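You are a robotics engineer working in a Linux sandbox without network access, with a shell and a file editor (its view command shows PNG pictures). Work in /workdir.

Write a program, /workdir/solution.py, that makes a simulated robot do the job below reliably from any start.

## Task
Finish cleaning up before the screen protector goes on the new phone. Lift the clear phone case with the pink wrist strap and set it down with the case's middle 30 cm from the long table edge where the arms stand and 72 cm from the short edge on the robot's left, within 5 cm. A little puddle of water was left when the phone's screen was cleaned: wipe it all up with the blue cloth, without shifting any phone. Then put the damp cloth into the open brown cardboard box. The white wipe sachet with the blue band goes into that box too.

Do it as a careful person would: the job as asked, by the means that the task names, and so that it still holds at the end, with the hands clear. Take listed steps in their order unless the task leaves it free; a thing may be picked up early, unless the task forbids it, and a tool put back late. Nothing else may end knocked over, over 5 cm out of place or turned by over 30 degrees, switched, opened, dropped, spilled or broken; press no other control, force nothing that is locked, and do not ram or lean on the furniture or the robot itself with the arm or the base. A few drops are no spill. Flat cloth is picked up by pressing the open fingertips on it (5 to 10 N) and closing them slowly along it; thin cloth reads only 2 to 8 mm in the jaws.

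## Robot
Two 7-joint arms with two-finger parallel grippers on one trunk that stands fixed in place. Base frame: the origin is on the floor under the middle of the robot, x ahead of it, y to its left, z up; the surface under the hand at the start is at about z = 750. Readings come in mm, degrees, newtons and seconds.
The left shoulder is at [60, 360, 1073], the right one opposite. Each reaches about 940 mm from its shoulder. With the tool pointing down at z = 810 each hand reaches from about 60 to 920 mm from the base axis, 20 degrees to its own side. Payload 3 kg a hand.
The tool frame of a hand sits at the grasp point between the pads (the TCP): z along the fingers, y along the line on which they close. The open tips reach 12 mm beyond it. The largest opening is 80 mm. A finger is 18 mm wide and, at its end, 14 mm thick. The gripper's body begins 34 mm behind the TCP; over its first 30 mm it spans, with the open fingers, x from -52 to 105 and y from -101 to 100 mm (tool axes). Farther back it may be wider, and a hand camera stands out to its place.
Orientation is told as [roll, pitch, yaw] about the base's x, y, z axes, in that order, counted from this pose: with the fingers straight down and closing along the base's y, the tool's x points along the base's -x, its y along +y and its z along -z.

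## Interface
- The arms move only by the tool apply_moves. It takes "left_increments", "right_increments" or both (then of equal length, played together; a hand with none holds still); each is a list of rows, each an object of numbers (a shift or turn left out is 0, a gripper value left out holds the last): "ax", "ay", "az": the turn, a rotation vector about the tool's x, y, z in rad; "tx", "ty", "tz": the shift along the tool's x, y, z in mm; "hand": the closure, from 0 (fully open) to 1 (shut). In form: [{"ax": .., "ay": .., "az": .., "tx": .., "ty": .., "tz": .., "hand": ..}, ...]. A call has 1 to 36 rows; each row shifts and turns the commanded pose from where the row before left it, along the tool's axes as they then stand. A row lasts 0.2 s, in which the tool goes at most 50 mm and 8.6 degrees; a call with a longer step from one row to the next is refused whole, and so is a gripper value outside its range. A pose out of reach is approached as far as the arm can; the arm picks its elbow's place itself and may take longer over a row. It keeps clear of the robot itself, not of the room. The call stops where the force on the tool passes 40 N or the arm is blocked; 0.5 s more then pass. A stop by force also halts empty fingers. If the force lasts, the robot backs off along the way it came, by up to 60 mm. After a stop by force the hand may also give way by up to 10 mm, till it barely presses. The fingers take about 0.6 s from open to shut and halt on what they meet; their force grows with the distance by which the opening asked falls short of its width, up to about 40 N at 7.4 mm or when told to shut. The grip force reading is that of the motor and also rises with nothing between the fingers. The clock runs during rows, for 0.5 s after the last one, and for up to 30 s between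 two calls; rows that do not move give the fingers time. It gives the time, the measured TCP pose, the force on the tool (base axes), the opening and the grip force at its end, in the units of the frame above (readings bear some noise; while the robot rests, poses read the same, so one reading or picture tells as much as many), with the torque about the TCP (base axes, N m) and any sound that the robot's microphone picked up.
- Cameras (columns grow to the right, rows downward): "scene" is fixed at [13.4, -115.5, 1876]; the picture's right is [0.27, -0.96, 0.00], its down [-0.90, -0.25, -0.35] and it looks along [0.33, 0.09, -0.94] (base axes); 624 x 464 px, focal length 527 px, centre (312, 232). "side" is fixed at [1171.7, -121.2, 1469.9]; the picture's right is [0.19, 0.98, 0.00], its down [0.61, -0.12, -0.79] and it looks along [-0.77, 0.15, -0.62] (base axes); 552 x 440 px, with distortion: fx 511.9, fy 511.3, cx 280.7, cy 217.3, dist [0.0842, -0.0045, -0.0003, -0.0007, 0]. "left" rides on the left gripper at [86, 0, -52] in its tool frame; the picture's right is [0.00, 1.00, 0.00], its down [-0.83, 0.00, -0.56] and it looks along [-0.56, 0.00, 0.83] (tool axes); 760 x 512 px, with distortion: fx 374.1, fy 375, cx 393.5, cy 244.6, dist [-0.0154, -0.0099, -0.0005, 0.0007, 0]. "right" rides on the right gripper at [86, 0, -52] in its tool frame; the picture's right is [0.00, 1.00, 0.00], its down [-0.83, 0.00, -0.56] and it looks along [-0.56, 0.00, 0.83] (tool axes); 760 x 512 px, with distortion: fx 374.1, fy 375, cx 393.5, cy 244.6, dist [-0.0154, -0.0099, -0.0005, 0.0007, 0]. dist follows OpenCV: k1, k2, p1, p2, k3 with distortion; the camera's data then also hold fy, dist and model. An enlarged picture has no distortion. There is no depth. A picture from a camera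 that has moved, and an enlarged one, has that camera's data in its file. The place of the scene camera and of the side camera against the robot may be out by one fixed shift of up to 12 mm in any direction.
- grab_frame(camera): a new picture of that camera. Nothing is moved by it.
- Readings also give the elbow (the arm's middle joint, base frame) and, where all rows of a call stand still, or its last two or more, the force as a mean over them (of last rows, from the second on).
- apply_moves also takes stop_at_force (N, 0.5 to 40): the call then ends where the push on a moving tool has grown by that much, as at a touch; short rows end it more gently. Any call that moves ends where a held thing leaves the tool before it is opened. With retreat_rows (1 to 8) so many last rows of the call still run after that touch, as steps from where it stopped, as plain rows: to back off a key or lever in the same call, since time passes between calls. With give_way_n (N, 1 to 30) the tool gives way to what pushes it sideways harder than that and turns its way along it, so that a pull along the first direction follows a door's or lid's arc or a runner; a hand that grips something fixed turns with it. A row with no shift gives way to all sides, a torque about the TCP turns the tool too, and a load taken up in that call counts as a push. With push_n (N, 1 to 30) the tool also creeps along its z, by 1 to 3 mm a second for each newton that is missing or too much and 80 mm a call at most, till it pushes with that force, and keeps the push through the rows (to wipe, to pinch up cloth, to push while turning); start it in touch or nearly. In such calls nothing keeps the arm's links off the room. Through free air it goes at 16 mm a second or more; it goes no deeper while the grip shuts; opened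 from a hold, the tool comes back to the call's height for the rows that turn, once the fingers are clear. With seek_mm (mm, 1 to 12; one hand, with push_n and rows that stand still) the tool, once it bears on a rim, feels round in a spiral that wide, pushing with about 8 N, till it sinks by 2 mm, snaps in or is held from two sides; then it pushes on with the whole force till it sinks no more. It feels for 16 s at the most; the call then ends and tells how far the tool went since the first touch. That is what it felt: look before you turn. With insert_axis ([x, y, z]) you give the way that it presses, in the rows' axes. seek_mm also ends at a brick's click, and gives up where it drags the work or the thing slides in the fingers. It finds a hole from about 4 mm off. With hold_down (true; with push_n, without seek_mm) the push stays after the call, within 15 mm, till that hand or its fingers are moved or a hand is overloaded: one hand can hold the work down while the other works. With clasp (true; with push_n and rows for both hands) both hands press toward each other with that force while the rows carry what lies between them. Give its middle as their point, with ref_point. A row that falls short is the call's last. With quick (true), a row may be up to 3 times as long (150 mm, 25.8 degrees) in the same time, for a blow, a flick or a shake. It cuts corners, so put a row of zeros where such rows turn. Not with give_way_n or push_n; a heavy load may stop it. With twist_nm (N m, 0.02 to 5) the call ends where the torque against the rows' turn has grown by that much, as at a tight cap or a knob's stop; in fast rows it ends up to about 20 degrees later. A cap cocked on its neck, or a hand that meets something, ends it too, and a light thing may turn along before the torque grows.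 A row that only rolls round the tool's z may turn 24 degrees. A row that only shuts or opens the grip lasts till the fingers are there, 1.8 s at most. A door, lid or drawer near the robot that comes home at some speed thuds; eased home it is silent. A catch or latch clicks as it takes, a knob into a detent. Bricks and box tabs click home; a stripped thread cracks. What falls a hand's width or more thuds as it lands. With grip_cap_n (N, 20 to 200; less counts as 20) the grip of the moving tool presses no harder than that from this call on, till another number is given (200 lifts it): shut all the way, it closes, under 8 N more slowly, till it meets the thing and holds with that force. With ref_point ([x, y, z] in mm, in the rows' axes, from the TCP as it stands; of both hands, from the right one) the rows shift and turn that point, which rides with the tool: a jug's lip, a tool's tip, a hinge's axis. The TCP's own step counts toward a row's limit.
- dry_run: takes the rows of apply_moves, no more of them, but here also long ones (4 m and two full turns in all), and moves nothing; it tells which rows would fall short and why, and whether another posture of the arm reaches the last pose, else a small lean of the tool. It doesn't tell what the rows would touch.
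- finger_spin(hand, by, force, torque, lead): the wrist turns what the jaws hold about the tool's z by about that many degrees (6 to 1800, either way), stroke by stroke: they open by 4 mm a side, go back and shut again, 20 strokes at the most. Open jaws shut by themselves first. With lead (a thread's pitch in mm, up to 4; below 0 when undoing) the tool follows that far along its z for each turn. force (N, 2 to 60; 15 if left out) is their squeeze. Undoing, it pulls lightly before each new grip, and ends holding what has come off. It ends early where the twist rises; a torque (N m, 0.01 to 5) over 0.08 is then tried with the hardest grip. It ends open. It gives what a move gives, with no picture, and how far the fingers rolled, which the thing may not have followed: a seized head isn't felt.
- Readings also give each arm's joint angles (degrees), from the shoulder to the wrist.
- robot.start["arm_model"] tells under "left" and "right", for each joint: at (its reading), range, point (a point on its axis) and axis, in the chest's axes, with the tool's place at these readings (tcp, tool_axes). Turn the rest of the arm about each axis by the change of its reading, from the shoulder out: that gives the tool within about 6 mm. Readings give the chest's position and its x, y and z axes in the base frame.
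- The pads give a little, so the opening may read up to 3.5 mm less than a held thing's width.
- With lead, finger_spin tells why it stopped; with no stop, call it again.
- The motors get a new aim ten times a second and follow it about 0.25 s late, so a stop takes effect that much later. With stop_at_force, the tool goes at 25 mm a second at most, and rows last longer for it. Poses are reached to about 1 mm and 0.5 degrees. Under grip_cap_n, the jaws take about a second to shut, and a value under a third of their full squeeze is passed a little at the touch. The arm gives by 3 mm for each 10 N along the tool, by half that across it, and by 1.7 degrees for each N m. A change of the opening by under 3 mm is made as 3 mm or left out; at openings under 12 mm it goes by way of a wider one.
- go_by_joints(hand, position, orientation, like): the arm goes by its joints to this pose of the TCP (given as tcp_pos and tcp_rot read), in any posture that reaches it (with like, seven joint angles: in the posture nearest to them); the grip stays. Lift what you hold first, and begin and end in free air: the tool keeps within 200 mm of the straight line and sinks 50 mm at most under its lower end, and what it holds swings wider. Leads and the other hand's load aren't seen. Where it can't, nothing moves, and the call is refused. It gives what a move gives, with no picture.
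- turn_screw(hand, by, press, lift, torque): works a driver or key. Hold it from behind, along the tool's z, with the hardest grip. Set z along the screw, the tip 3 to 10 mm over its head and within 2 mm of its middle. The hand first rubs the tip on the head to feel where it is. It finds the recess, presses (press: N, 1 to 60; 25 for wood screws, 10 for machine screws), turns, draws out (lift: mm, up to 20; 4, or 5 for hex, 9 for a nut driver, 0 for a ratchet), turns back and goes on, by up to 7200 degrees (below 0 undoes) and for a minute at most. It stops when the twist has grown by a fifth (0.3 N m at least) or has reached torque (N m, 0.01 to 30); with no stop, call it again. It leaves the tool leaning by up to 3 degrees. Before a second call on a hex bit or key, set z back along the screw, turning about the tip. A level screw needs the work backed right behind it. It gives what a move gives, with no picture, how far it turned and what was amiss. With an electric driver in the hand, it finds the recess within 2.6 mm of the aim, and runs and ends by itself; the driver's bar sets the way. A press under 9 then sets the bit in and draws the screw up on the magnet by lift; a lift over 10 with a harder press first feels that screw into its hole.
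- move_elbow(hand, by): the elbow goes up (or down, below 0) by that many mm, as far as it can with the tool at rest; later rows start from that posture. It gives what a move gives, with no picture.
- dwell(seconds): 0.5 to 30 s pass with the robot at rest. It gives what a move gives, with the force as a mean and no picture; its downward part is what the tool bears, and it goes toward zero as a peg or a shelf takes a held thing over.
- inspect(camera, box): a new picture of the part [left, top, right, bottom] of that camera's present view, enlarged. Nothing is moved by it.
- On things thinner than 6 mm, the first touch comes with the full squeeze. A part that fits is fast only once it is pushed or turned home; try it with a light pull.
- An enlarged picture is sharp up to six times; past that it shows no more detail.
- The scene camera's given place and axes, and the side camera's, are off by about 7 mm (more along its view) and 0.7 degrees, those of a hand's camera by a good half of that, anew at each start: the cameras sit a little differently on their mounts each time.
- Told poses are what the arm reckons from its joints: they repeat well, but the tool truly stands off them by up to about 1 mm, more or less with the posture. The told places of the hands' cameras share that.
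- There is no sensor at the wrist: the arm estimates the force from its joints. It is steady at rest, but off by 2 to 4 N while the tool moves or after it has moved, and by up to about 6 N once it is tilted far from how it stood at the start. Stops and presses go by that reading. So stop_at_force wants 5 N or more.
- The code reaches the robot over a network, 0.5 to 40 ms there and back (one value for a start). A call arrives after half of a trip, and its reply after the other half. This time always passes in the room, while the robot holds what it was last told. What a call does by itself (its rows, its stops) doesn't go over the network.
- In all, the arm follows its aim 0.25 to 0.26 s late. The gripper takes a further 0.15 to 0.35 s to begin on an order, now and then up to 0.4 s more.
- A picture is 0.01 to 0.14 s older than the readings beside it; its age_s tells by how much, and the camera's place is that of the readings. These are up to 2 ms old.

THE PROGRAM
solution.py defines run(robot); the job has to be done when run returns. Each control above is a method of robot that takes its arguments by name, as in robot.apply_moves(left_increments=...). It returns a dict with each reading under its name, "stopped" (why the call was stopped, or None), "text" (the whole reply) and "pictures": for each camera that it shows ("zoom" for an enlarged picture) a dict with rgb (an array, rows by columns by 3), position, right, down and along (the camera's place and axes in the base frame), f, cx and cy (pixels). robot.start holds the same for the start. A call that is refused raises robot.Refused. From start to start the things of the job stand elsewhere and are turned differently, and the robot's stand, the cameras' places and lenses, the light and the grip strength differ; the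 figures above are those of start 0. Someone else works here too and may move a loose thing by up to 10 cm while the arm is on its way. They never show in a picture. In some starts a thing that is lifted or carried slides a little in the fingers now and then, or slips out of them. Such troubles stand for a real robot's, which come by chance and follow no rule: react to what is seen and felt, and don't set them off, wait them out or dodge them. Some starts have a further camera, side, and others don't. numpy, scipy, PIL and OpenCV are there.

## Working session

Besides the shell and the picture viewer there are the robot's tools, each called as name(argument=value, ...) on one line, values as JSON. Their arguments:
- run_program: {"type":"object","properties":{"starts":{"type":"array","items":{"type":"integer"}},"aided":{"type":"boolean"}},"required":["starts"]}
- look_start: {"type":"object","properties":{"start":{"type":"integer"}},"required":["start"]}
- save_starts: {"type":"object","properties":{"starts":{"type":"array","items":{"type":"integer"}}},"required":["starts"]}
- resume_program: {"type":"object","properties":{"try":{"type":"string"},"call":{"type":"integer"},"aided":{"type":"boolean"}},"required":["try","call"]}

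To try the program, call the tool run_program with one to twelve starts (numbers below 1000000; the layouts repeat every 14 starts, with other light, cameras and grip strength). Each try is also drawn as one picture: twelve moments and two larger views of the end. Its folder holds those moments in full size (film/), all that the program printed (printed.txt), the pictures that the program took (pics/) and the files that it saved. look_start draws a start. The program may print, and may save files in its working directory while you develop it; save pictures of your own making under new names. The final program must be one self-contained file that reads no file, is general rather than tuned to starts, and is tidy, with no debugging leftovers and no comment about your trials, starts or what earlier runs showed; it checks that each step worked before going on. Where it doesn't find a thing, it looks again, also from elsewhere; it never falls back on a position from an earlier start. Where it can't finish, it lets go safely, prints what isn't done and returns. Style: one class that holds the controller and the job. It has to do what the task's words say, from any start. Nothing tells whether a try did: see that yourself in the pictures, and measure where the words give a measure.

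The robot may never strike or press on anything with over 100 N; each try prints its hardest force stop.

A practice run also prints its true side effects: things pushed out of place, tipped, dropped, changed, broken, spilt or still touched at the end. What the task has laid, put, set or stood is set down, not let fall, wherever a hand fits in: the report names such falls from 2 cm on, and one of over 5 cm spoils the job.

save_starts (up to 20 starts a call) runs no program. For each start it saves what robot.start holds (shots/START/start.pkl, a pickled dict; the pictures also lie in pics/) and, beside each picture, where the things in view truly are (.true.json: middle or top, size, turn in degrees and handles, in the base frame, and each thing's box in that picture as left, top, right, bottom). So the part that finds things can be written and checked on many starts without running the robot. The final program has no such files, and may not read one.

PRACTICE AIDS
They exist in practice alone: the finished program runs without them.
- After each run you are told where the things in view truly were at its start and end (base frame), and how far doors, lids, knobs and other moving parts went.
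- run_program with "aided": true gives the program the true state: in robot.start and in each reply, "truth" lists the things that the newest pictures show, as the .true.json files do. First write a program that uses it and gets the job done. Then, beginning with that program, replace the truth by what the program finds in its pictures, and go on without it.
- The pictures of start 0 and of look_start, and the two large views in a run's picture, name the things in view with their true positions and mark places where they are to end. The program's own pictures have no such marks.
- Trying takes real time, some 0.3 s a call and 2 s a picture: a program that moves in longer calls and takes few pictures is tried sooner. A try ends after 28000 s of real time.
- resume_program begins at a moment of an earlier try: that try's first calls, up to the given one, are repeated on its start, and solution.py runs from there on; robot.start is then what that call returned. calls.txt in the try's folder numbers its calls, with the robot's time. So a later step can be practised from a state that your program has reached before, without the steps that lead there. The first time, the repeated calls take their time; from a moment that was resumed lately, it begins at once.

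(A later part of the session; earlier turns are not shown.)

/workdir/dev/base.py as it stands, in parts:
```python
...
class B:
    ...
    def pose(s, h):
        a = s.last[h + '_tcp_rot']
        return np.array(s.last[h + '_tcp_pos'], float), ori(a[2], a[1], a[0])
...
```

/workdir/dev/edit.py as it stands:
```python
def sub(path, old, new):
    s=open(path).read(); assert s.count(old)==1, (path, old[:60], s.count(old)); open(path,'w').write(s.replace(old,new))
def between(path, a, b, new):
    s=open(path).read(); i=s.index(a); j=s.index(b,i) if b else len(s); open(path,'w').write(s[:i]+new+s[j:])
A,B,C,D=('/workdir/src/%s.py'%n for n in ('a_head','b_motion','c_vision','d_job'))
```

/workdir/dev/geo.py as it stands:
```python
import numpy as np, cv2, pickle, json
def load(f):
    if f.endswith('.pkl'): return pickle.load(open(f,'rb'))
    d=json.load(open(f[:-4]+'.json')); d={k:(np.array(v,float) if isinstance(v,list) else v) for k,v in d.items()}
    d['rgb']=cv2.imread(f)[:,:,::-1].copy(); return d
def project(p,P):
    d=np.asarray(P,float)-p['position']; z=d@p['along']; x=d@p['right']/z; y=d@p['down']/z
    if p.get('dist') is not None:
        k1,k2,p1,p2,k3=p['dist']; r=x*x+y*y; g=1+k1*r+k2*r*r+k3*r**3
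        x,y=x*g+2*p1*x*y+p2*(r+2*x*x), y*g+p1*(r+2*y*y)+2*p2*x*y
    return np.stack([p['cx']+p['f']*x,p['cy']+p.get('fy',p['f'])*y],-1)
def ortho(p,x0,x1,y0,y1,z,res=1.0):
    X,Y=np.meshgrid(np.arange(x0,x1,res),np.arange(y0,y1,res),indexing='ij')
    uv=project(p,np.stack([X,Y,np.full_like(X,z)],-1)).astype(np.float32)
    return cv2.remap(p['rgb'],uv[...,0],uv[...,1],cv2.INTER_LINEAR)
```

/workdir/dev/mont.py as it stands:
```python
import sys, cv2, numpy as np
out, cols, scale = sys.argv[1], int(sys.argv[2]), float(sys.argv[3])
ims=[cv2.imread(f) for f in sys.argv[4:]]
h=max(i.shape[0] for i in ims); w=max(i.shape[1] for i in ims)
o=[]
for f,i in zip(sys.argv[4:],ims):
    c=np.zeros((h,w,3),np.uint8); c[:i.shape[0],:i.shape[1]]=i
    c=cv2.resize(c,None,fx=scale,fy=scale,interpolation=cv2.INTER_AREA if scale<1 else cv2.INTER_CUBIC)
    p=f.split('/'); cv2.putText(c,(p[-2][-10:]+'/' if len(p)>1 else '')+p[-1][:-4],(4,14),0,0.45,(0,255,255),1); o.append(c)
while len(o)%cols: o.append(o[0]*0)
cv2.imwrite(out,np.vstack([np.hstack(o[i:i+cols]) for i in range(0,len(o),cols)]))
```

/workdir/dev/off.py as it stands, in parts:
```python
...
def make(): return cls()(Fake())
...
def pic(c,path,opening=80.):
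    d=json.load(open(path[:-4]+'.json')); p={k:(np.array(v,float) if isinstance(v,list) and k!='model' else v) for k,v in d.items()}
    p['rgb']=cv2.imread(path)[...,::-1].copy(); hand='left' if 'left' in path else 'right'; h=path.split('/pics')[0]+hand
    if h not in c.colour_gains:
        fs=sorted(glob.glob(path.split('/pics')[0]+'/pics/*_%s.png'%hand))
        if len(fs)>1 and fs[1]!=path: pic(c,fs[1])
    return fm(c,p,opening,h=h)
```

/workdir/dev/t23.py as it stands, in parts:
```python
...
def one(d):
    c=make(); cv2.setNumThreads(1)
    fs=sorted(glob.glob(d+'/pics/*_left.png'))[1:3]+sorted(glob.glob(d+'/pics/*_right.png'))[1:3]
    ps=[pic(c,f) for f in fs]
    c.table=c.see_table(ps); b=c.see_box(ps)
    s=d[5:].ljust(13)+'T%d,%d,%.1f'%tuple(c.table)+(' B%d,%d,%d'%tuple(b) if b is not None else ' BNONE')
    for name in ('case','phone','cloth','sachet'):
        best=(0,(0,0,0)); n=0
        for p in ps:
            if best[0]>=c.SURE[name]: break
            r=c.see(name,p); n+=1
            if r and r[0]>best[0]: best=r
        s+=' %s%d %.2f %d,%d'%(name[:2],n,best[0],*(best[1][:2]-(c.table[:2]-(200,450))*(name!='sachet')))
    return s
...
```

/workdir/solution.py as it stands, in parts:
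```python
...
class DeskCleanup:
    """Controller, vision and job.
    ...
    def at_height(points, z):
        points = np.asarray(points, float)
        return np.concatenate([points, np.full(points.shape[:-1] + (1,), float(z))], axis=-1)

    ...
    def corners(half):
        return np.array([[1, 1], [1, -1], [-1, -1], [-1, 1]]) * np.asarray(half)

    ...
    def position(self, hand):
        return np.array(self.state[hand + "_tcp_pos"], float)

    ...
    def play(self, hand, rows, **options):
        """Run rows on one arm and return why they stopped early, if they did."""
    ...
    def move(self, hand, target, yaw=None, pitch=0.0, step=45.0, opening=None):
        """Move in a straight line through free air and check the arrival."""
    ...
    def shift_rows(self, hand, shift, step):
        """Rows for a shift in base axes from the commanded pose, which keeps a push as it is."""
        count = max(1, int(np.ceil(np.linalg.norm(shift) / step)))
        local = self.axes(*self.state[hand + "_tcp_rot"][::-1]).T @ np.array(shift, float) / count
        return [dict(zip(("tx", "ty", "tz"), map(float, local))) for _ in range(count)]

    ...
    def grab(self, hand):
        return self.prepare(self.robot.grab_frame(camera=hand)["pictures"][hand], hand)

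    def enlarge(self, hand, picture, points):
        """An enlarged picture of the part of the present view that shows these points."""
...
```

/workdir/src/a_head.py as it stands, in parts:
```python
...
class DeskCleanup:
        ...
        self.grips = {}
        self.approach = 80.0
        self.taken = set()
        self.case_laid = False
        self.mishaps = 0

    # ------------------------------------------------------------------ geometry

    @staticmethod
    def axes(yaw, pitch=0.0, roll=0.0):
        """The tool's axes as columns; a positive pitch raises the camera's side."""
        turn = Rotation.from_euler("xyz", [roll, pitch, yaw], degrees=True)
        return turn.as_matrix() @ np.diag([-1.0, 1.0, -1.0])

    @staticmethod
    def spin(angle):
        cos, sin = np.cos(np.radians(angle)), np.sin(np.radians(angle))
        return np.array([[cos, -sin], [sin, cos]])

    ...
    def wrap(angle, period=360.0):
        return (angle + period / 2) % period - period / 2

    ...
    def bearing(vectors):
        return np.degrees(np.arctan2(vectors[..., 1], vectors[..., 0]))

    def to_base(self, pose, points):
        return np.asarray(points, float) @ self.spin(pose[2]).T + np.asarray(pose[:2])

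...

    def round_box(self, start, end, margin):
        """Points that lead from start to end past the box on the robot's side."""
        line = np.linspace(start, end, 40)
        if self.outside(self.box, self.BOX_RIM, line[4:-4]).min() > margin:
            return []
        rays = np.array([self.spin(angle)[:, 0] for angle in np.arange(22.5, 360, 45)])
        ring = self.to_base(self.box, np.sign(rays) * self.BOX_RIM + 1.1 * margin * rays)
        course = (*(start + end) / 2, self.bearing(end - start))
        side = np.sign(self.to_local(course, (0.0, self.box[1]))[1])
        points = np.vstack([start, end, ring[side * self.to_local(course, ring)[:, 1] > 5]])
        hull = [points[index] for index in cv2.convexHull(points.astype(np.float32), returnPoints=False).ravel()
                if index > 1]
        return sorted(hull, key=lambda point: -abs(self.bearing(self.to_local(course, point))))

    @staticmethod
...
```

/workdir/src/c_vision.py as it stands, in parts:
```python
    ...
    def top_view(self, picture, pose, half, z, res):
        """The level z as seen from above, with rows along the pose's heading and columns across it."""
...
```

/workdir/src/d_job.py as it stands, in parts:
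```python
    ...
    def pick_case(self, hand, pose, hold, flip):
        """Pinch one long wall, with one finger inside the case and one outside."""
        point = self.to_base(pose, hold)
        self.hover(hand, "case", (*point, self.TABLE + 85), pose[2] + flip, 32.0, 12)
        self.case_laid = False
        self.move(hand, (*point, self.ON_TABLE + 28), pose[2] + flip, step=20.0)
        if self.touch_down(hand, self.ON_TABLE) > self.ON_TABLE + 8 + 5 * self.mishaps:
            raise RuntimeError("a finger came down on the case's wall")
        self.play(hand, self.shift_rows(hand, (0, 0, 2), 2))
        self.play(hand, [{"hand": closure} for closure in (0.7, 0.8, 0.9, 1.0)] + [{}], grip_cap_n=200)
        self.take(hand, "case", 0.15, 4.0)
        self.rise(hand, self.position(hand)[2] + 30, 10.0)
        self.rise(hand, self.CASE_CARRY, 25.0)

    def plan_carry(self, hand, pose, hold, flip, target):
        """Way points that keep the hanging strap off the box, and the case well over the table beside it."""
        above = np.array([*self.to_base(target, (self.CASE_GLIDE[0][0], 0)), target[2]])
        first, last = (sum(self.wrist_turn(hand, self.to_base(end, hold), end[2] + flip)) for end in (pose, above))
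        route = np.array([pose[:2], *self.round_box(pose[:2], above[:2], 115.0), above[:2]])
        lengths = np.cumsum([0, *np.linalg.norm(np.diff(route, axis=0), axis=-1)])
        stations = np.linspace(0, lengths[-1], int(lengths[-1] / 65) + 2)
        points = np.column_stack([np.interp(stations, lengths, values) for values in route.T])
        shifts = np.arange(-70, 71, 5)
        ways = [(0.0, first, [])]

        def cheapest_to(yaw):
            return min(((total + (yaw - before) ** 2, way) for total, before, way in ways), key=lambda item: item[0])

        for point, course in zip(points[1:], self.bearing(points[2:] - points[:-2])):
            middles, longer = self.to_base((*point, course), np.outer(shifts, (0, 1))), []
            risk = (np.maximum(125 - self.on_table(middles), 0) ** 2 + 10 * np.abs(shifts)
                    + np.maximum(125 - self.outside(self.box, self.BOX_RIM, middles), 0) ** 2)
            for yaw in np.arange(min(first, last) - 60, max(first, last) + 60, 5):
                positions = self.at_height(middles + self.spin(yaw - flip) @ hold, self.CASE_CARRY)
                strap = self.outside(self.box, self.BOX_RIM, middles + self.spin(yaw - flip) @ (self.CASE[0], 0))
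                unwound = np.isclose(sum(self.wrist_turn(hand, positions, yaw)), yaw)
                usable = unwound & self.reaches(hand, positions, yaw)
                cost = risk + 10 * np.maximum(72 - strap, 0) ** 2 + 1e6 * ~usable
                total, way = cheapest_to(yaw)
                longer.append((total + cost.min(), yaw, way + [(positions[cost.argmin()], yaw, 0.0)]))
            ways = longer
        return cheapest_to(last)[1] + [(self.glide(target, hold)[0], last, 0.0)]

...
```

resume_program(try="028_start2", call=50)

```text
start 2: the program ran to its end; ended at 240 s after 55 calls; force stops 0; side effects: none; picture: runs/033_start2/film.png
truly, at the start (base frame, mm): clear phone case middle [572.0, 234.0, 758.0], turned -133.0 degrees; clear middle patch top [500.0, -370.0, 750.0], turned -90.0 degrees; wet wipe sachet middle [335.0, -318.0, 751.0], turned -86.0 degrees; open cardboard box middle [536.0, -150.0, 815.0], turned -175.0 degrees; microfibre cloth middle [344.0, 218.0, 751.0], its own corners [[262.0, 288.0, 751.0], [274.0, 141.0, 751.0], [421.0, 149.0, 751.0], [409.0, 296.0, 751.0]], 100% lying open; strap collar middle [647.0, 158.0, 756.0], turned to -0.8 degrees (shut -95.0, open 95.0); wrist strap middle [643.0, 103.0, 754.0]; screen protector middle [536.0, 254.0, 751.0], turned -170.0 degrees; backing film middle [540.0, 255.0, 751.0], turned -170.0 degrees; paper sleeve middle [534.0, 269.0, 752.0]
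truly, at the end (base frame, mm): clear phone case middle [498.0, -372.0, 756.0], turned -110.0 degrees; clear middle patch top [500.0, -370.0, 750.0], turned -90.0 degrees; wet wipe sachet middle [335.0, -318.0, 751.0], turned -86.0 degrees; open cardboard box middle [536.0, -150.0, 815.0], turned -175.0 degrees; microfibre cloth middle [536.0, -145.0, 766.0], its own corners [[592.0, -107.0, 757.0], [489.0, -109.0, 757.0], [489.0, -166.0, 757.0], [574.0, -142.0, 763.0]], 39% lying open; fitting tray middle [785.0, -120.0, 756.0], turned -2.0 degrees; felt squeegee middle [759.0, -285.0, 753.0], turned -78.0 degrees; strap ring middle [584.0, -398.0, 756.0], turned to 40.5 degrees (shut -55.0, open 105.0); strap collar middle [603.0, -400.0, 756.0], turned to 0.1 degrees (shut -95.0, open 95.0); new phone middle [400.0, 50.0, 755.0], turned -90.0 degrees; wrist strap middle [651.0, -427.0, 754.0]
truly, parts that move: strap collar turns from -95 (shut) to 95 (open) degrees: -0.8 at the start, -0.8 to 0.1 on the way, 0.1 at the end; new phone power key slides from 0 (shut) to 1 (open) mm: -0 at the start, -0 to -0 on the way, -0 at the end; new phone volume down key slides from 0 (shut) to 1 (open) mm: -0 at the start, -0 to -0 on the way, -0 at the end; new phone volume up key slides from 0 (shut) to 1 (open) mm: -0 at the start, -0 to -0 on the way, -0 at the end; strap ring turns from -55 (shut) to 105 (open) degrees: 40.5 at the start, 40.5 to 40.5 on the way, 40.5 at the end
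True
True
122 calibrate(left) -> pic err [0.5, -2.5]
122 find(phone) -> ([402.5, 50.5, 0.0],pic)
126 find(cloth) -> ([342.7, 218.5, 1.2],pic)
131 workable ('right', '([342.7, 218.5, 762.0],91.2,0.0)', '([342.7, 218.5, 762.0],91.2,0.0)')
137 hover(right,cloth) -> [343.7, 214.6, 2.9]
144 touch_down -> 763.5 F[-0.4, -0.8, 0.6] z763.5
150 press -> None F[-1.0, -1.7, 4.7] z763.3
    J [-83, -52, 144, 101, 43, 42, -53]
164 take(right,cloth) -> None open 2.3
173 check_screen -> 2285mm2 [397.5, 52.5, 0.6] 
173 plan_sweep -> (150.6,n=13) [[-63,-6],[-63,28],[43,28],[44,17],[-63,17],[-63,5],[44,5],[44,-6],[-63,-6],[-63,-17],[43,-17],[44,-28],[-63,-28]]
188 touch_down -> 773.2 F[0.7, -1.5, 0.9] z773.2
222 check_screen -> 0mm2 [397.5, 52.5, 0.6] 
228 see_box -> [537.0, -132.0, 7.5] was [536.0, -150.0, 5.0]
    J [-89, -26, 113, 131, 36, 44, -7]
230 hover_over_box -> None [536.0, -150.0, 5.0]
238 cloth_clings -> False
239 see_box -> [535.0, -148.0, 5.5] was [536.0, -150.0, 5.0]
239 shows_in_box(cloth) -> True
```

```bash
cd /workdir; cut -c1-150 runs/028_start208/trace.txt | sed -n 4,50p; ls runs/028_start208/pics/*.png | sed 's/.*\///' | tr '\n' ' '
```

```text
37 calibrate(left) -> pic err [-6.5, -4.5]
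37 find(case) -> ([623.3, 233.8, -43.4],pic)
37 plan_case (left,[45.0, -39.5],0,[501.5, -336.4, -180.0])
44 hover(left,case) -> [622.3, 234.8, -43.4]
53 touch_down -> 762.7 F[0.3, 0.5, 0.8] z762.7
    J [15, 38, 3, 114, -4, 28, -22]
56 take(left,case) -> None open 1.2
77 touch_down -> 764.7 F[-0.4, -0.6, 2.3] z764.7
97 calibrate(right) -> pic err [2.5, 1.5]
97 find(case) -> ([503.0, -336.9, -180.0],pic)
97 plan_case (right,[25.0, 39.5],0,[546.1, -376.8, -180.0])
106 hover(right,case) -> [500.0, -335.9, -179.4]
116 touch_down -> 764.0 F[0.1, -0.8, 2.6] z764.0
    J [4, 21, -4, 150, 9, 9, -189]
118 take(right,case) -> None open 1.6
133 ! play RuntimeError('the case slipped out of the fingers') {'left': ([410.4, 631.1, 1166.4], 80.0), 'right': ([617.3, 100.2, 916.3], 0.0)}
146 find(case) -> ([677.3, 126.2, 128.6],pic)
154 plan_case (right,[45.0, 39.5],180,[546.1, -376.8, 160.0])
160 hover(right,case) -> None
167 touch_down -> 789.4 F[-0.9, 0.8, 3.1] z789.4
183 find(case) -> ([678.3, 120.2, 133.2],pic)
192 plan_case (right,[25.0, 39.5],180,[546.1, -376.8, 160.0])
198 hover(right,case) -> [682.3, 117.2, 131.0]
205 touch_down -> 784.3 F[-1.4, 0.7, 2.8] z784.3
220 find(case) -> ([678.3, 121.2, 133.2],pic)
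230 plan_case (right,[45.0, 39.5],0,[546.1, -376.8, 160.0])
236 hover(right,case) -> None
243 touch_down -> 788.1 F[0.1, -0.4, 1.8] z788.1
258 find(case) -> ([679.3, 121.2, 133.8],pic)
267 plan_case (right,[45.0, 39.5],180,[546.1, -376.8, 160.0])
273 hover(right,case) -> None
279 touch_down -> 787.8 F[-0.4, -0.4, 3.8] z787.8
    J [35, 56, 8, 75, -8, 49, 91]
282 take(right,case) -> None open 1.6
305 touch_down -> 767.1 F[-1.5, 0.4, 2.2] z767.1
313 find(case) -> ([542.1, -374.8, 160.6],pic)
323 find(phone) -> ([451.2, 49.0, 0.0],pic)
325 find(cloth) -> ([394.1, 217.2, 0.0],pic)
325 workable ('left', '([394.1, 217.2, 762.0],270.0,0.0)', '([394.1, 217.2, 762.0],270.0,0.0)')
330 hover(left,cloth) -> [394.4, 216.8, 3.4]
337 touch_down -> 763.5 F[0.4, 0.0, -0.3] z763.5
339 press -> None F[-1.7, 2.3, 11.5] z763.3
    J [10, 18, 6, 159, -28, 4, -46]
346 take(left,cloth) -> None open 2.3
359 check_screen -> 1913mm2 [450.2, 51.0, 0.6] 
359 plan_sweep -> (345.6,n=13) [[-63,-6],[-63,28],[41,28],[42,17],[-63,17],[-63,6],[36,6],[36,-6],[-63,-6],[-63,-17],[25,-17],[9,-28],[-63,-28]]
370 touch_down -> 773.4 F[0.3, 0.3, 1.4] z773.4
000_left.png 000_right.png 000_scene.png 000_side.png 003_left.png 006_left.png 010_right.png 012_right.png 015_right.png 019_left.png 022_left.png 027_left.png 054_right.png 057_right.png 062_right.png 082_left.png 089_right.png 104_left.png 111_right.png 125_left.png 132_right.png 145_left.png 152_right.png 177_right.png 181_left.png 182_zoom.png 185_left.png 189_left.png 199_left.png 200_zoom.png 203_left.png 204_zoom.png 218_left.png 219_zoom.png 222_left.png 223_zoom.png 226_right.png 233_left.png 237_right.png 239_right.png 244_right.png 252_left.png 260_right.png 262_right.png 266_left.png 267_zoom.png 
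```

```bash
cd /workdir; python3 dev/mont.py view/m1.png 2 0.75 runs/028_start208/pics/{057_right,082_left,089_right,266_left}.png
```

```text
(no output)
```

View /workdir/view/m1.png

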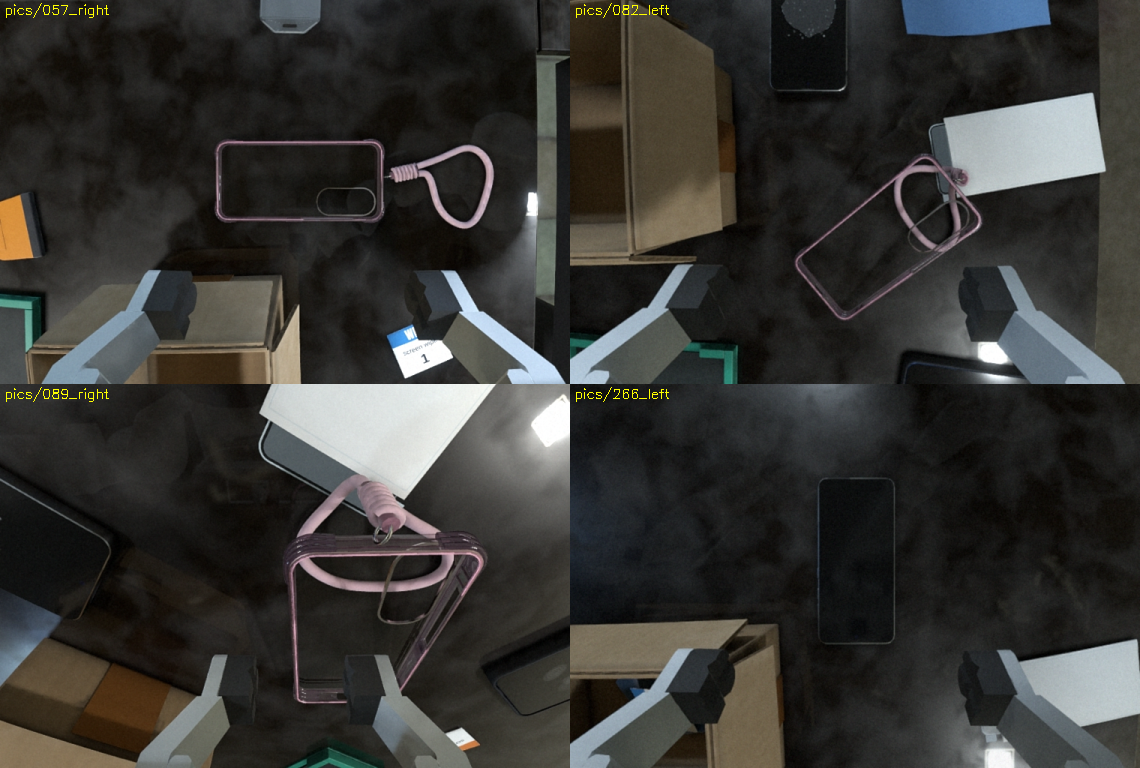

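```bash
cd /workdir; cat > /tmp/e.py <<'E'
exec(open('dev/edit.py').read())
between(A,'    def round_box(','    @staticmethod\n    def nearest_hand','''    def round_box(self, start, end, margin):
        """The corners of a string pulled taut from start to end, round the robot's side of the box."""
        rays = np.array([self.spin(angle)[:, 0] for angle in np.arange(22.5, 360, 45)])
        ring = self.to_base(self.box, np.sign(rays) * self.BOX_RIM + margin * rays)
        first, last = self.bearing(self.box[:2] - np.array([start, end]))
        progress = (self.bearing(self.box[:2] - ring) - first) / (last - first or 1e-6)
        route = [start]
        for point in [*(ring[index] for index in progress.argsort() if 0 < progress[index] < 1), end]:
            while len(route) > 1 and (last - first) * np.linalg.det([route[-1] - route[-2], point - route[-1]]) < 0:
                route.pop()
            route.append(point)
        return np.array(route)

''')
sub(D,'route = np.array([pose[:2], *self.round_box(pose[:2], above[:2], 115.0), above[:2]])','route = self.round_box(pose[:2], above[:2], 126.0)')
sub(D,'self.ON_TABLE + 8 + 5 * self.mishaps','self.ON_TABLE + 8 + 12 * self.mishaps')
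E
python3 /tmp/e.py; python3 - <<'E'
import sys; sys.path.insert(0,'/workdir/dev')
from off import *
c=make()
for box,s,e in (((595,-132,90),(503,-337),(426,-377)),((595,-132,90),(623,234),(381,-336)),((510,-101,0),(622,284),(660,-360)),((595,-132,90),(678,120),(433,-335)),((661,21,90),(622,334),(450,-300)),((595,-132,90),(500,-380),(500,-380))):
    c.box=np.array(box,float); print(np.round(c.round_box(np.array(s,float),np.array(e,float),126.)).astype(int).tolist())
E
cut -c1-170 runs/028_start206/trace.txt | sed -n '/shows_in_box(cloth)/,$p'; cut -c1-170 runs/028_start200/trace.txt | tail -18
```

```text
[[503, -337], [426, -377]]
[[623, 234], [469, 89], [401, 21], [381, -336]]
[[622, 284], [357, 93], [289, 25], [289, -227], [357, -295], [660, -360]]
[[678, 120], [469, 89], [401, 21], [401, -285], [433, -335]]
[[622, 334], [467, 174], [450, -300]]
[[500, -380], [500, -380]]
366 shows_in_box(cloth) -> True
374 find(sachet) -> ([277.1, 88.7, 170.0],pic)
374 workable ('left', '((277.1,88.7,762.0),350.0,0.0)', '((277.1,88.7,910.0),350.0,0.0)')
378 hover(left,sachet) -> [279.1, 86.7, 171.5]
382 touch_down -> 762.9 F[0.9, 0.8, 1.5] z762.9
    J [-69, -27, 136, 154, 74, 20, -11]
384 take(left,sachet) -> None open 54.2
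388 ! play RuntimeError('the sachet slipped out of the fingers') {'left': ([284.8, 86.6, 767.9], 12.6), 'right': ([409.9, -628.7, 1168.6], 80.0)}
395 has_fallen_in(sachet) -> False
397 find(sachet) -> ([275.8, 90.6, 171.5],pic)
397 workable ('left', '((275.8,90.6,762.0),351.5,0.0)', '((275.8,90.6,910.0),351.5,0.0)')
401 hover(left,sachet) -> [279.8, 88.6, 173.0]
406 stop: row 14 (left hand): the force on the tool passed its limit  70.1 [0.1, -0.4, -0.9] 763.2
408 touch_down -> 763.1 F[-0.6, -1.2, -0.5] z763.1
    J [-75, -25, 142, 155, 72, 16, -8]
410 take(left,sachet) -> None open 54.2
418 see_box -> None was [512.0, -98.0, -5.5]
    J [-98, -34, 139, 105, 28, 52, -8]
418 hover_over_box -> None [512.0, -98.0, -5.5]
435 see_box -> [512.0, -97.0, -4.5] was [512.0, -98.0, -5.5]
435 shows_in_box(sachet) -> True
438 find(case) -> ([532.0, -310.0, -150.2],pic)
308 find(cloth) -> ([343.9, 265.8, 1.3],pic)
308 workable ('left', '([353.9, 265.8, 762.0],271.3,0.0)', '([353.9, 265.8, 762.0],271.3,0.0)')
314 ! hover RuntimeError('the cloth has been moved') 
326 find(sachet) -> ([322.0, -94.5, 264.5],pic)
326 workable ('right', '((322.0,-94.5,762.0),444.5,0.0)', '((322.0,-94.5,910.0),444.5,0.0)')
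331 ! hover RuntimeError('the sachet has been moved') 
340 find(sachet) -> ([309.0, -5.5, 268.5],pic)
340 workable ('right', '((309.0,-5.5,762.0),448.5,0.0)', '((309.0,-5.5,910.0),448.5,0.0)')
345 hover(right,sachet) -> [308.0, -5.5, 268.5]
351 touch_down -> 762.5 F[0.1, 0.1, 1.8] z762.5
    J [25, 25, 22, 145, -39, 14, -5]
353 take(right,sachet) -> None open 54.0
361 see_box -> [576.0, -122.0, -5.0] was [568.0, -108.0, -7.0]
    J [10, 17, 16, 123, -7, 41, -22]
361 hover_over_box -> None [568.0, -108.0, -7.0]
371 see_box -> [567.0, -106.0, -8.0] was [568.0, -108.0, -7.0]
371 shows_in_box(sachet) -> True
373 find(case) -> ([506.0, -325.0, -160.0],pic)
```

```bash
cd /workdir; python3 dev/mont.py view/m1.png 4 0.8 runs/028_start*/final.png
```

```text
(no output)
```

View /workdir/view/m1.png

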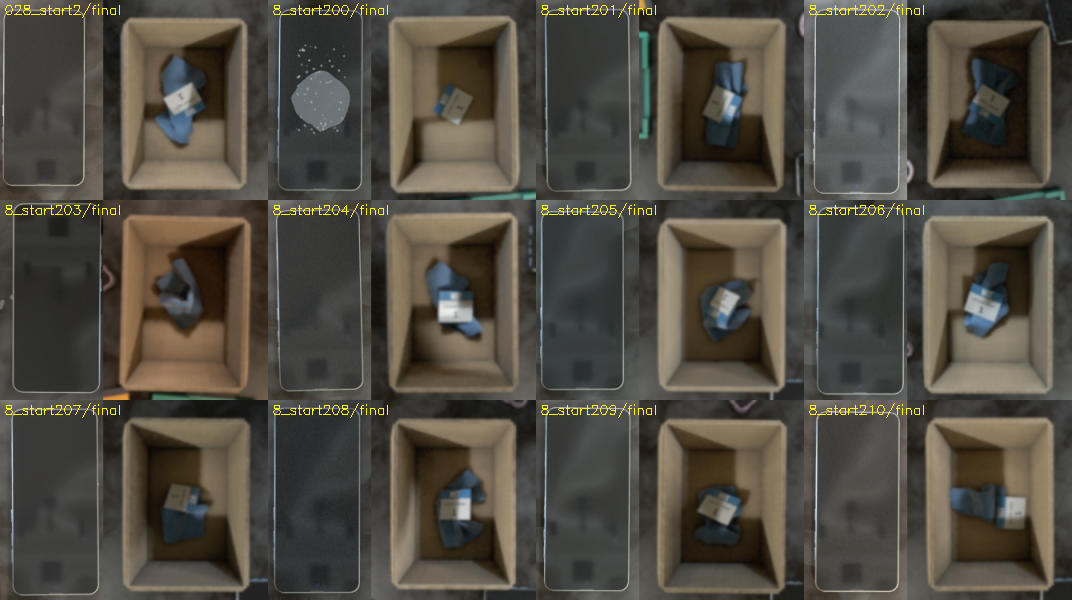

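```bash
cd /workdir; python3 dev/mont.py view/m1.png 2 0.8 runs/028_start203/pics/{062_left,101_left,195_left,196_zoom}.png
```

```text
(no output)
```

View /workdir/view/m1.png

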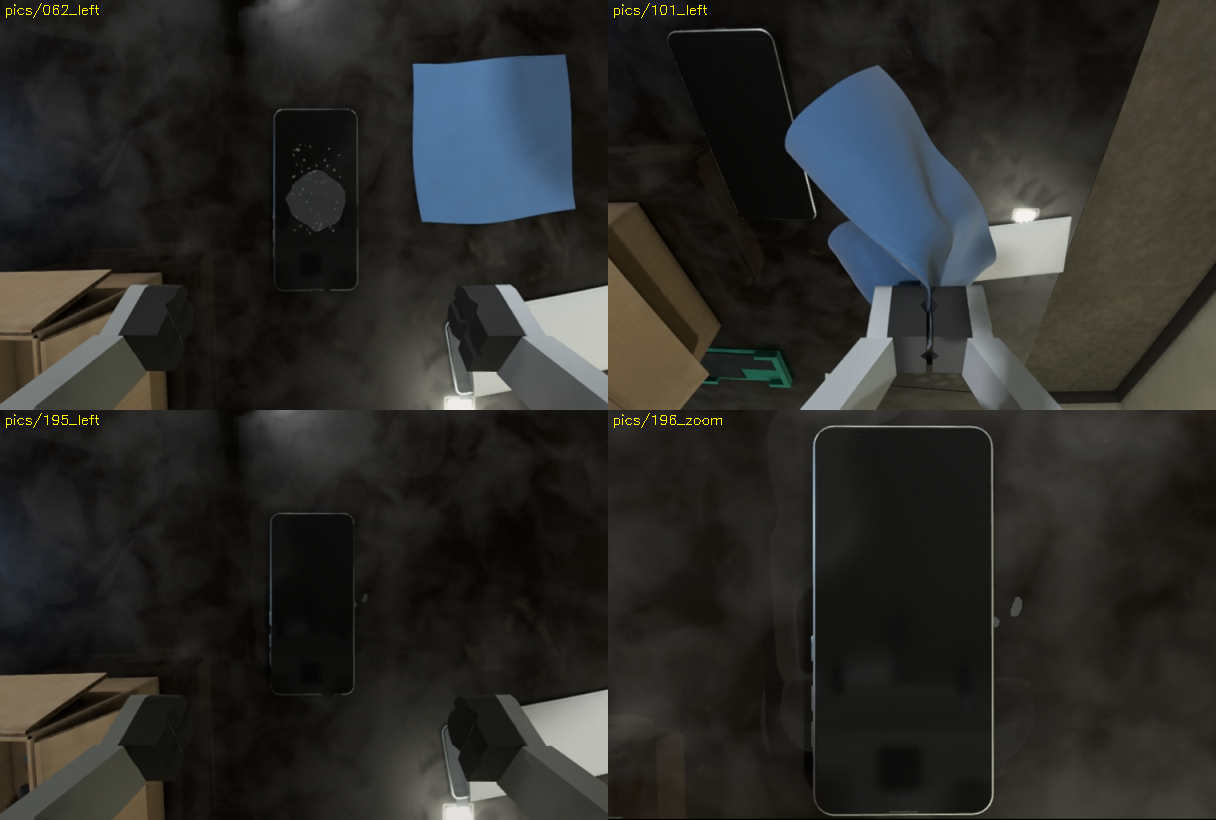

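```bash
cd /workdir; cat > dev/t25.py <<'E'
import sys,re; sys.path.insert(0,'dev')
from off import *
c=make(); tiles=[]
for d in sys.argv[1:]:
    tr=open(d+'/trace.txt').read()
    m=re.findall(r'check_screen -> \d+mm2 (\[.*?\])',tr)
    if not m: continue
    ph=np.array(json.loads(m[-1])); ph[2]=c.wrap(ph[2],180)
    fs=sorted(glob.glob(d+'/pics/*_left.png')); z=sorted(glob.glob(d+'/pics/*_zoom.png'))[-1]
    f=[x for x in fs if x<z][-1]
    v=c.top_view(pic(c,f),ph,(115,85),751,0.9); 
    im=np.clip(255*(v['rgb']/130)**0.7,0,255).astype(np.uint8)[...,::-1].copy()
    cv2.putText(im,d[5:].replace('_start','/'),(2,12),0,0.4,(0,255,255),1); tiles.append(im)
n=7
while len(tiles)%n: tiles.append(tiles[0]*0)
cv2.imwrite('view/m1.png',np.vstack([np.hstack(tiles[i:i+n]) for i in range(0,len(tiles),n)]))
E
python3 dev/t25.py runs/028_start* runs/027_start* runs/026_start* runs/023_start{2,5,9}
```

```text
(no output)
```

View /workdir/view/m1.png

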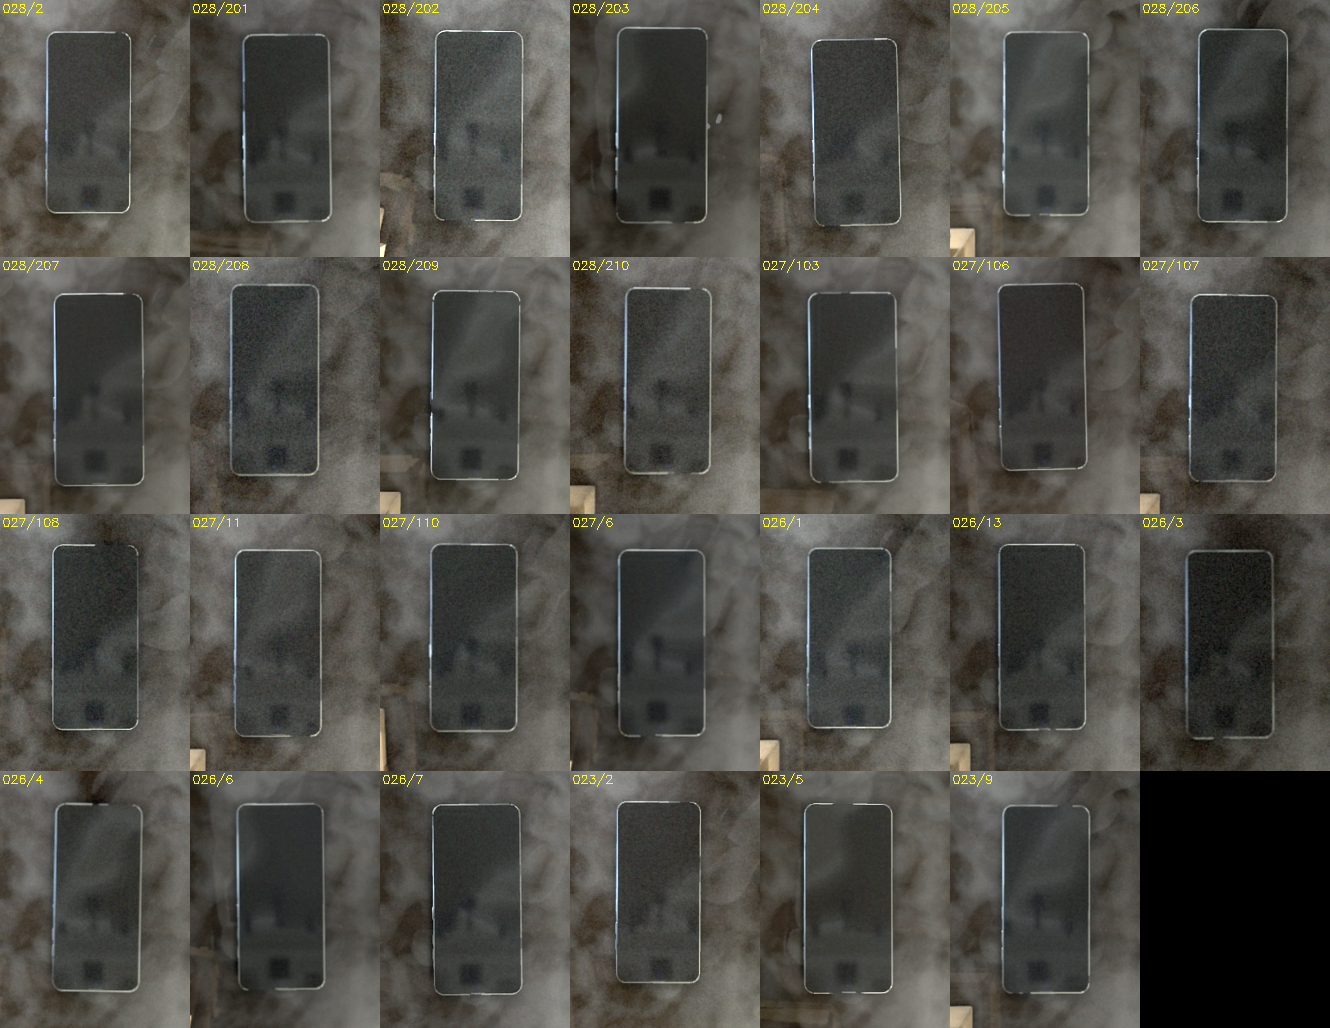

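```bash
cd /workdir; grep -n "" runs/028_start203/calls.txt | sed -n 62,90p | cut -d: -f2 | tr '\n' ';'; cat > dev/e13.py <<'E'


def run(robot):
    c = DeskCleanup(robot)
    c.table = np.array([250., 450, 0]); c.box = np.array([624., -62, 2.5])
    c.colour_gains = {h: np.ones(3) for h in c.SHOULDER}
    print(c.position('left'), c.state['left_contact_force'])
    robot.inspect(camera='left', box=[180, 120, 620, 420])
    c.play('left', c.shift_rows('left', (0, 0, 150), 15))
    c.move('left', (430, 330, 960), 0.)
    pic = c.grab('left')
    c.enlarge('left', pic, c.at_height(c.to_base((449, 150, 0), c.corners((95, 70))), 760))
E
cat src/[a-z]_*.py dev/e13.py > solution.py
```

```text
62 146.1 s apply_moves;63 147.4 s apply_moves;64 147.4 s grab_frame;65 147.9 s inspect;66 149.6 s apply_moves;67 151.7 s apply_moves;68 153.7 s apply_moves;69 155.4 s apply_moves;70 159.9 s apply_moves;71 167.6 s apply_moves;72 175.3 s apply_moves;73 183.0 s apply_moves;74 184.9 s apply_moves;75 186.9 s apply_moves;76 188.6 s apply_moves;77 190.7 s apply_moves;78 192.0 s apply_moves;79 192.0 s grab_frame;80 192.5 s inspect;81 193.8 s apply_moves;82 196.3 s apply_moves;83 196.3 s grab_frame;84 196.9 s inspect;85 199.4 s apply_moves;86 199.4 s grab_frame;87 201.1 s apply_moves;88 203.6 s apply_moves;89 205.3 s apply_moves;90 206.5 s dwell;
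```

resume_program(try="028_start203", call=71)

```text
start 203: the program ran to its end; ended at 172 s after 5 calls; force stops 0; side effects: cloth is still touched; picture: runs/034_start203/film.png
truly, at the start (base frame, mm): clear phone case middle [622.0, 334.0, 758.0], turned -133.0 degrees; clear middle patch top [550.0, -270.0, 750.0], turned -90.0 degrees; wet wipe sachet middle [389.0, -260.0, 751.0], turned 4.0 degrees; open cardboard box middle [624.0, -62.0, 815.0], turned 1.0 degrees; microfibre cloth middle [394.0, 318.0, 751.0], its own corners [[312.0, 388.0, 751.0], [324.0, 241.0, 751.0], [471.0, 249.0, 751.0], [459.0, 396.0, 751.0]], 100% lying open; paper sleeve middle [584.0, 369.0, 752.0]; screen protector middle [586.0, 354.0, 751.0], turned -170.0 degrees; backing film middle [590.0, 355.0, 751.0], turned -170.0 degrees; strap collar middle [697.0, 258.0, 756.0], turned to -0.8 degrees (shut -95.0, open 95.0); wrist strap middle [693.0, 203.0, 754.0]; felt squeegee middle [809.0, -185.0, 753.0], turned -78.0 degrees
truly, at the end (base frame, mm): clear phone case middle [552.0, -272.0, 756.0], turned 130.0 degrees; clear middle patch top [550.0, -270.0, 750.0], turned -90.0 degrees; wet wipe sachet middle [389.0, -260.0, 751.0], turned 4.0 degrees; open cardboard box middle [624.0, -62.0, 815.0], turned 1.0 degrees; microfibre cloth middle [427.0, 325.0, 915.0], its own corners [[395.0, 308.0, 861.0], [454.0, 320.0, 861.0], [464.0, 337.0, 887.0], [376.0, 307.0, 895.0]], 19% lying open; paper sleeve middle [583.0, 368.0, 753.0]; screen protector middle [586.0, 354.0, 752.0], turned -171.0 degrees; backing film middle [590.0, 355.0, 752.0], turned -171.0 degrees; new phone middle [450.0, 150.0, 755.0], turned -90.0 degrees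; square card middle [350.0, -608.0, 750.0], turned -80.0 degrees; clear wrapper middle [483.0, -583.0, 752.0]; star card middle [409.0, -513.0, 751.0], turned -90.0 degrees; spare card holder middle [531.0, -691.0, 751.0], turned 96.0 degrees; circle card middle [450.0, -503.0, 750.0], turned -90.0 degrees; trapezium card middle [386.0, -491.0, 750.0], turned -86.0 degrees; triangle card middle [469.0, -481.0, 751.0], turned -54.0 degrees
truly, parts that move: strap collar turns from -95 (shut) to 95 (open) degrees: -0.8 at the start, -9.7 to 93.9 on the way, -0.6 at the end; new phone power key slides from 0 (shut) to 1 (open) mm: -0 at the start, -0 to -0 on the way, -0 at the end; new phone volume down key slides from 0 (shut) to 1 (open) mm: -0 at the start, -0 to -0 on the way, -0 at the end; new phone volume up key slides from 0 (shut) to 1 (open) mm: -0 at the start, -0 to -0 on the way, -0 at the end
[423.6 160.4 775.9] [-0.3, 0.0, 0.0]
```

```bash
cd /workdir; ls runs/034_start203/pics/*.png; python3 dev/mont.py view/m1.png 2 0.8 $(ls runs/034_start203/pics/*zoom.png) runs/028_start203/pics/083_left.png runs/028_start203/pics/084_zoom.png
```

```text
runs/034_start203/pics/094_zoom.png
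runs/034_start203/pics/097_left.png
runs/034_start203/pics/098_zoom.png
```

View /workdir/view/m1.png

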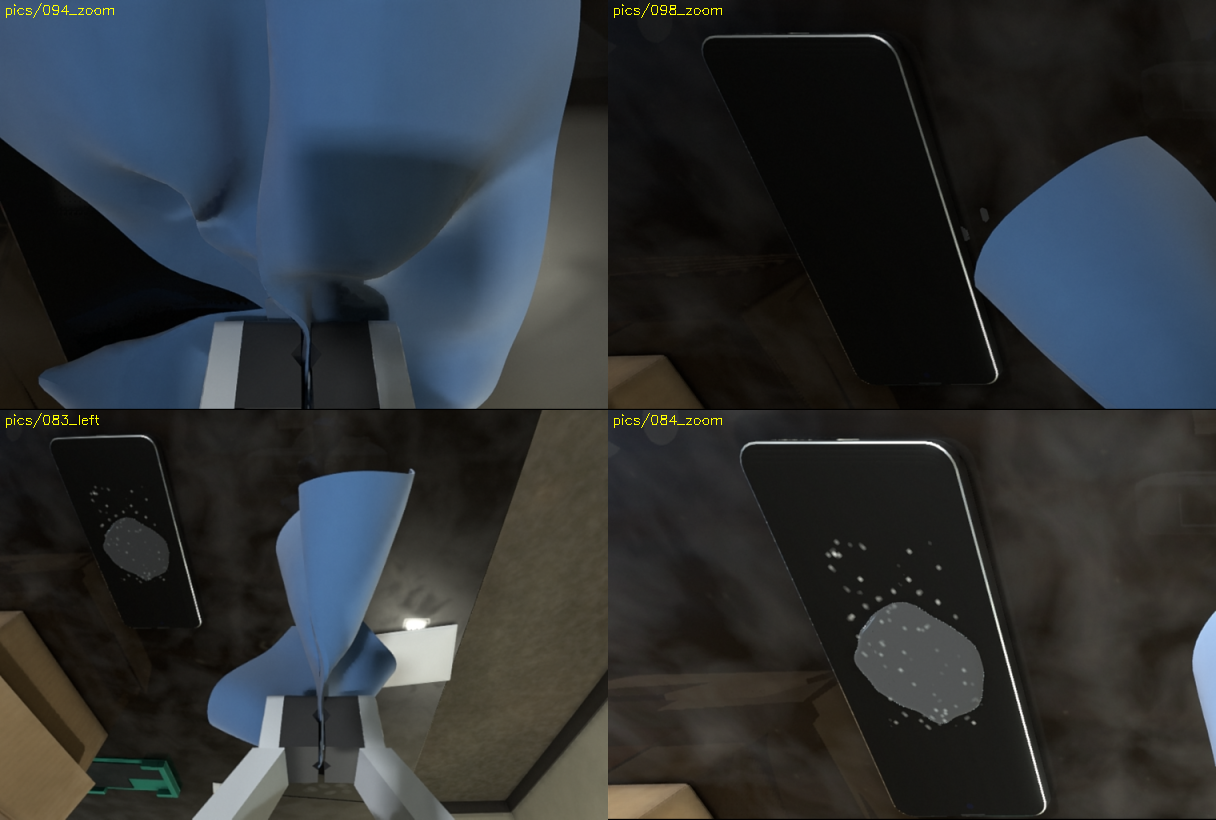

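```bash
cd /workdir; cat > dev/e13.py <<'E'


def run(robot):
    c = DeskCleanup(robot)
    c.table = np.array([250., 450, 0]); c.box = np.array([624., -62, 2.5])
    c.colour_gains = {h: np.ones(3) for h in c.SHOULDER}
    print(c.position('left'), c.state['left_contact_force'])
    c.play('left', c.shift_rows('left', (0, 0, 0.5), 1) + c.shift_rows('left', (113, 0, 0), 7))
    c.play('left', c.shift_rows('left', (0, 0, 150), 15))
    c.move('left', (430, 350, 960), 0.)
    pic = c.grab('left')
    c.enlarge('left', pic, c.at_height(c.to_base((449, 150, 0), c.corners((105, 70))), 760))
E
cat src/[a-z]_*.py dev/e13.py > solution.py
```

```text
(no output)
```

resume_program(try="028_start203", call=70)

```text
start 203: the program ran to its end; ended at 168 s after 5 calls; force stops 0; side effects: cloth is still touched; picture: runs/035_start203/film.png
truly, at the start (base frame, mm): clear phone case middle [622.0, 334.0, 758.0], turned -133.0 degrees; clear middle patch top [550.0, -270.0, 750.0], turned -90.0 degrees; wet wipe sachet middle [389.0, -260.0, 751.0], turned 4.0 degrees; open cardboard box middle [624.0, -62.0, 815.0], turned 1.0 degrees; microfibre cloth middle [394.0, 318.0, 751.0], its own corners [[312.0, 388.0, 751.0], [324.0, 241.0, 751.0], [471.0, 249.0, 751.0], [459.0, 396.0, 751.0]], 100% lying open; paper sleeve middle [584.0, 369.0, 752.0]; screen protector middle [586.0, 354.0, 751.0], turned -170.0 degrees; backing film middle [590.0, 355.0, 751.0], turned -170.0 degrees; strap collar middle [697.0, 258.0, 756.0], turned to -0.8 degrees (shut -95.0, open 95.0); wrist strap middle [693.0, 203.0, 754.0]; felt squeegee middle [809.0, -185.0, 753.0], turned -78.0 degrees
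truly, at the end (base frame, mm): clear phone case middle [552.0, -272.0, 756.0], turned 130.0 degrees; clear middle patch top [550.0, -270.0, 750.0], turned -90.0 degrees; wet wipe sachet middle [389.0, -260.0, 751.0], turned 4.0 degrees; open cardboard box middle [624.0, -62.0, 815.0], turned 1.0 degrees; microfibre cloth middle [427.0, 344.0, 915.0], its own corners [[394.0, 330.0, 861.0], [452.0, 336.0, 861.0], [471.0, 354.0, 889.0], [371.0, 329.0, 898.0]], 21% lying open; paper sleeve middle [583.0, 368.0, 753.0]; screen protector middle [586.0, 354.0, 752.0], turned -171.0 degrees; backing film middle [590.0, 355.0, 752.0], turned -171.0 degrees; new phone middle [450.0, 150.0, 755.0], turned -90.0 degrees; square card middle [350.0, -608.0, 750.0], turned -80.0 degrees; clear wrapper middle [483.0, -583.0, 752.0]; star card middle [409.0, -513.0, 751.0], turned -90.0 degrees; spare card holder middle [531.0, -691.0, 751.0], turned 96.0 degrees; circle card middle [450.0, -503.0, 750.0], turned -90.0 degrees; trapezium card middle [386.0, -491.0, 750.0], turned -86.0 degrees; triangle card middle [469.0, -481.0, 751.0], turned -54.0 degrees
truly, parts that move: strap collar turns from -95 (shut) to 95 (open) degrees: -0.8 at the start, -9.7 to 93.9 on the way, -0.6 at the end; new phone power key slides from 0 (shut) to 1 (open) mm: -0 at the start, -0 to -0 on the way, -0 at the end; new phone volume down key slides from 0 (shut) to 1 (open) mm: -0 at the start, -0 to -0 on the way, -0 at the end; new phone volume up key slides from 0 (shut) to 1 (open) mm: -0 at the start, -0 to -0 on the way, -0 at the end
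[383.6 137.5 775.5] [0.9, 0.1, 0.6]
```

```bash
cd /workdir; python3 dev/mont.py view/m1.png 1 0.8 $(ls runs/035_start203/pics/*zoom.png)
```

```text
(no output)
```

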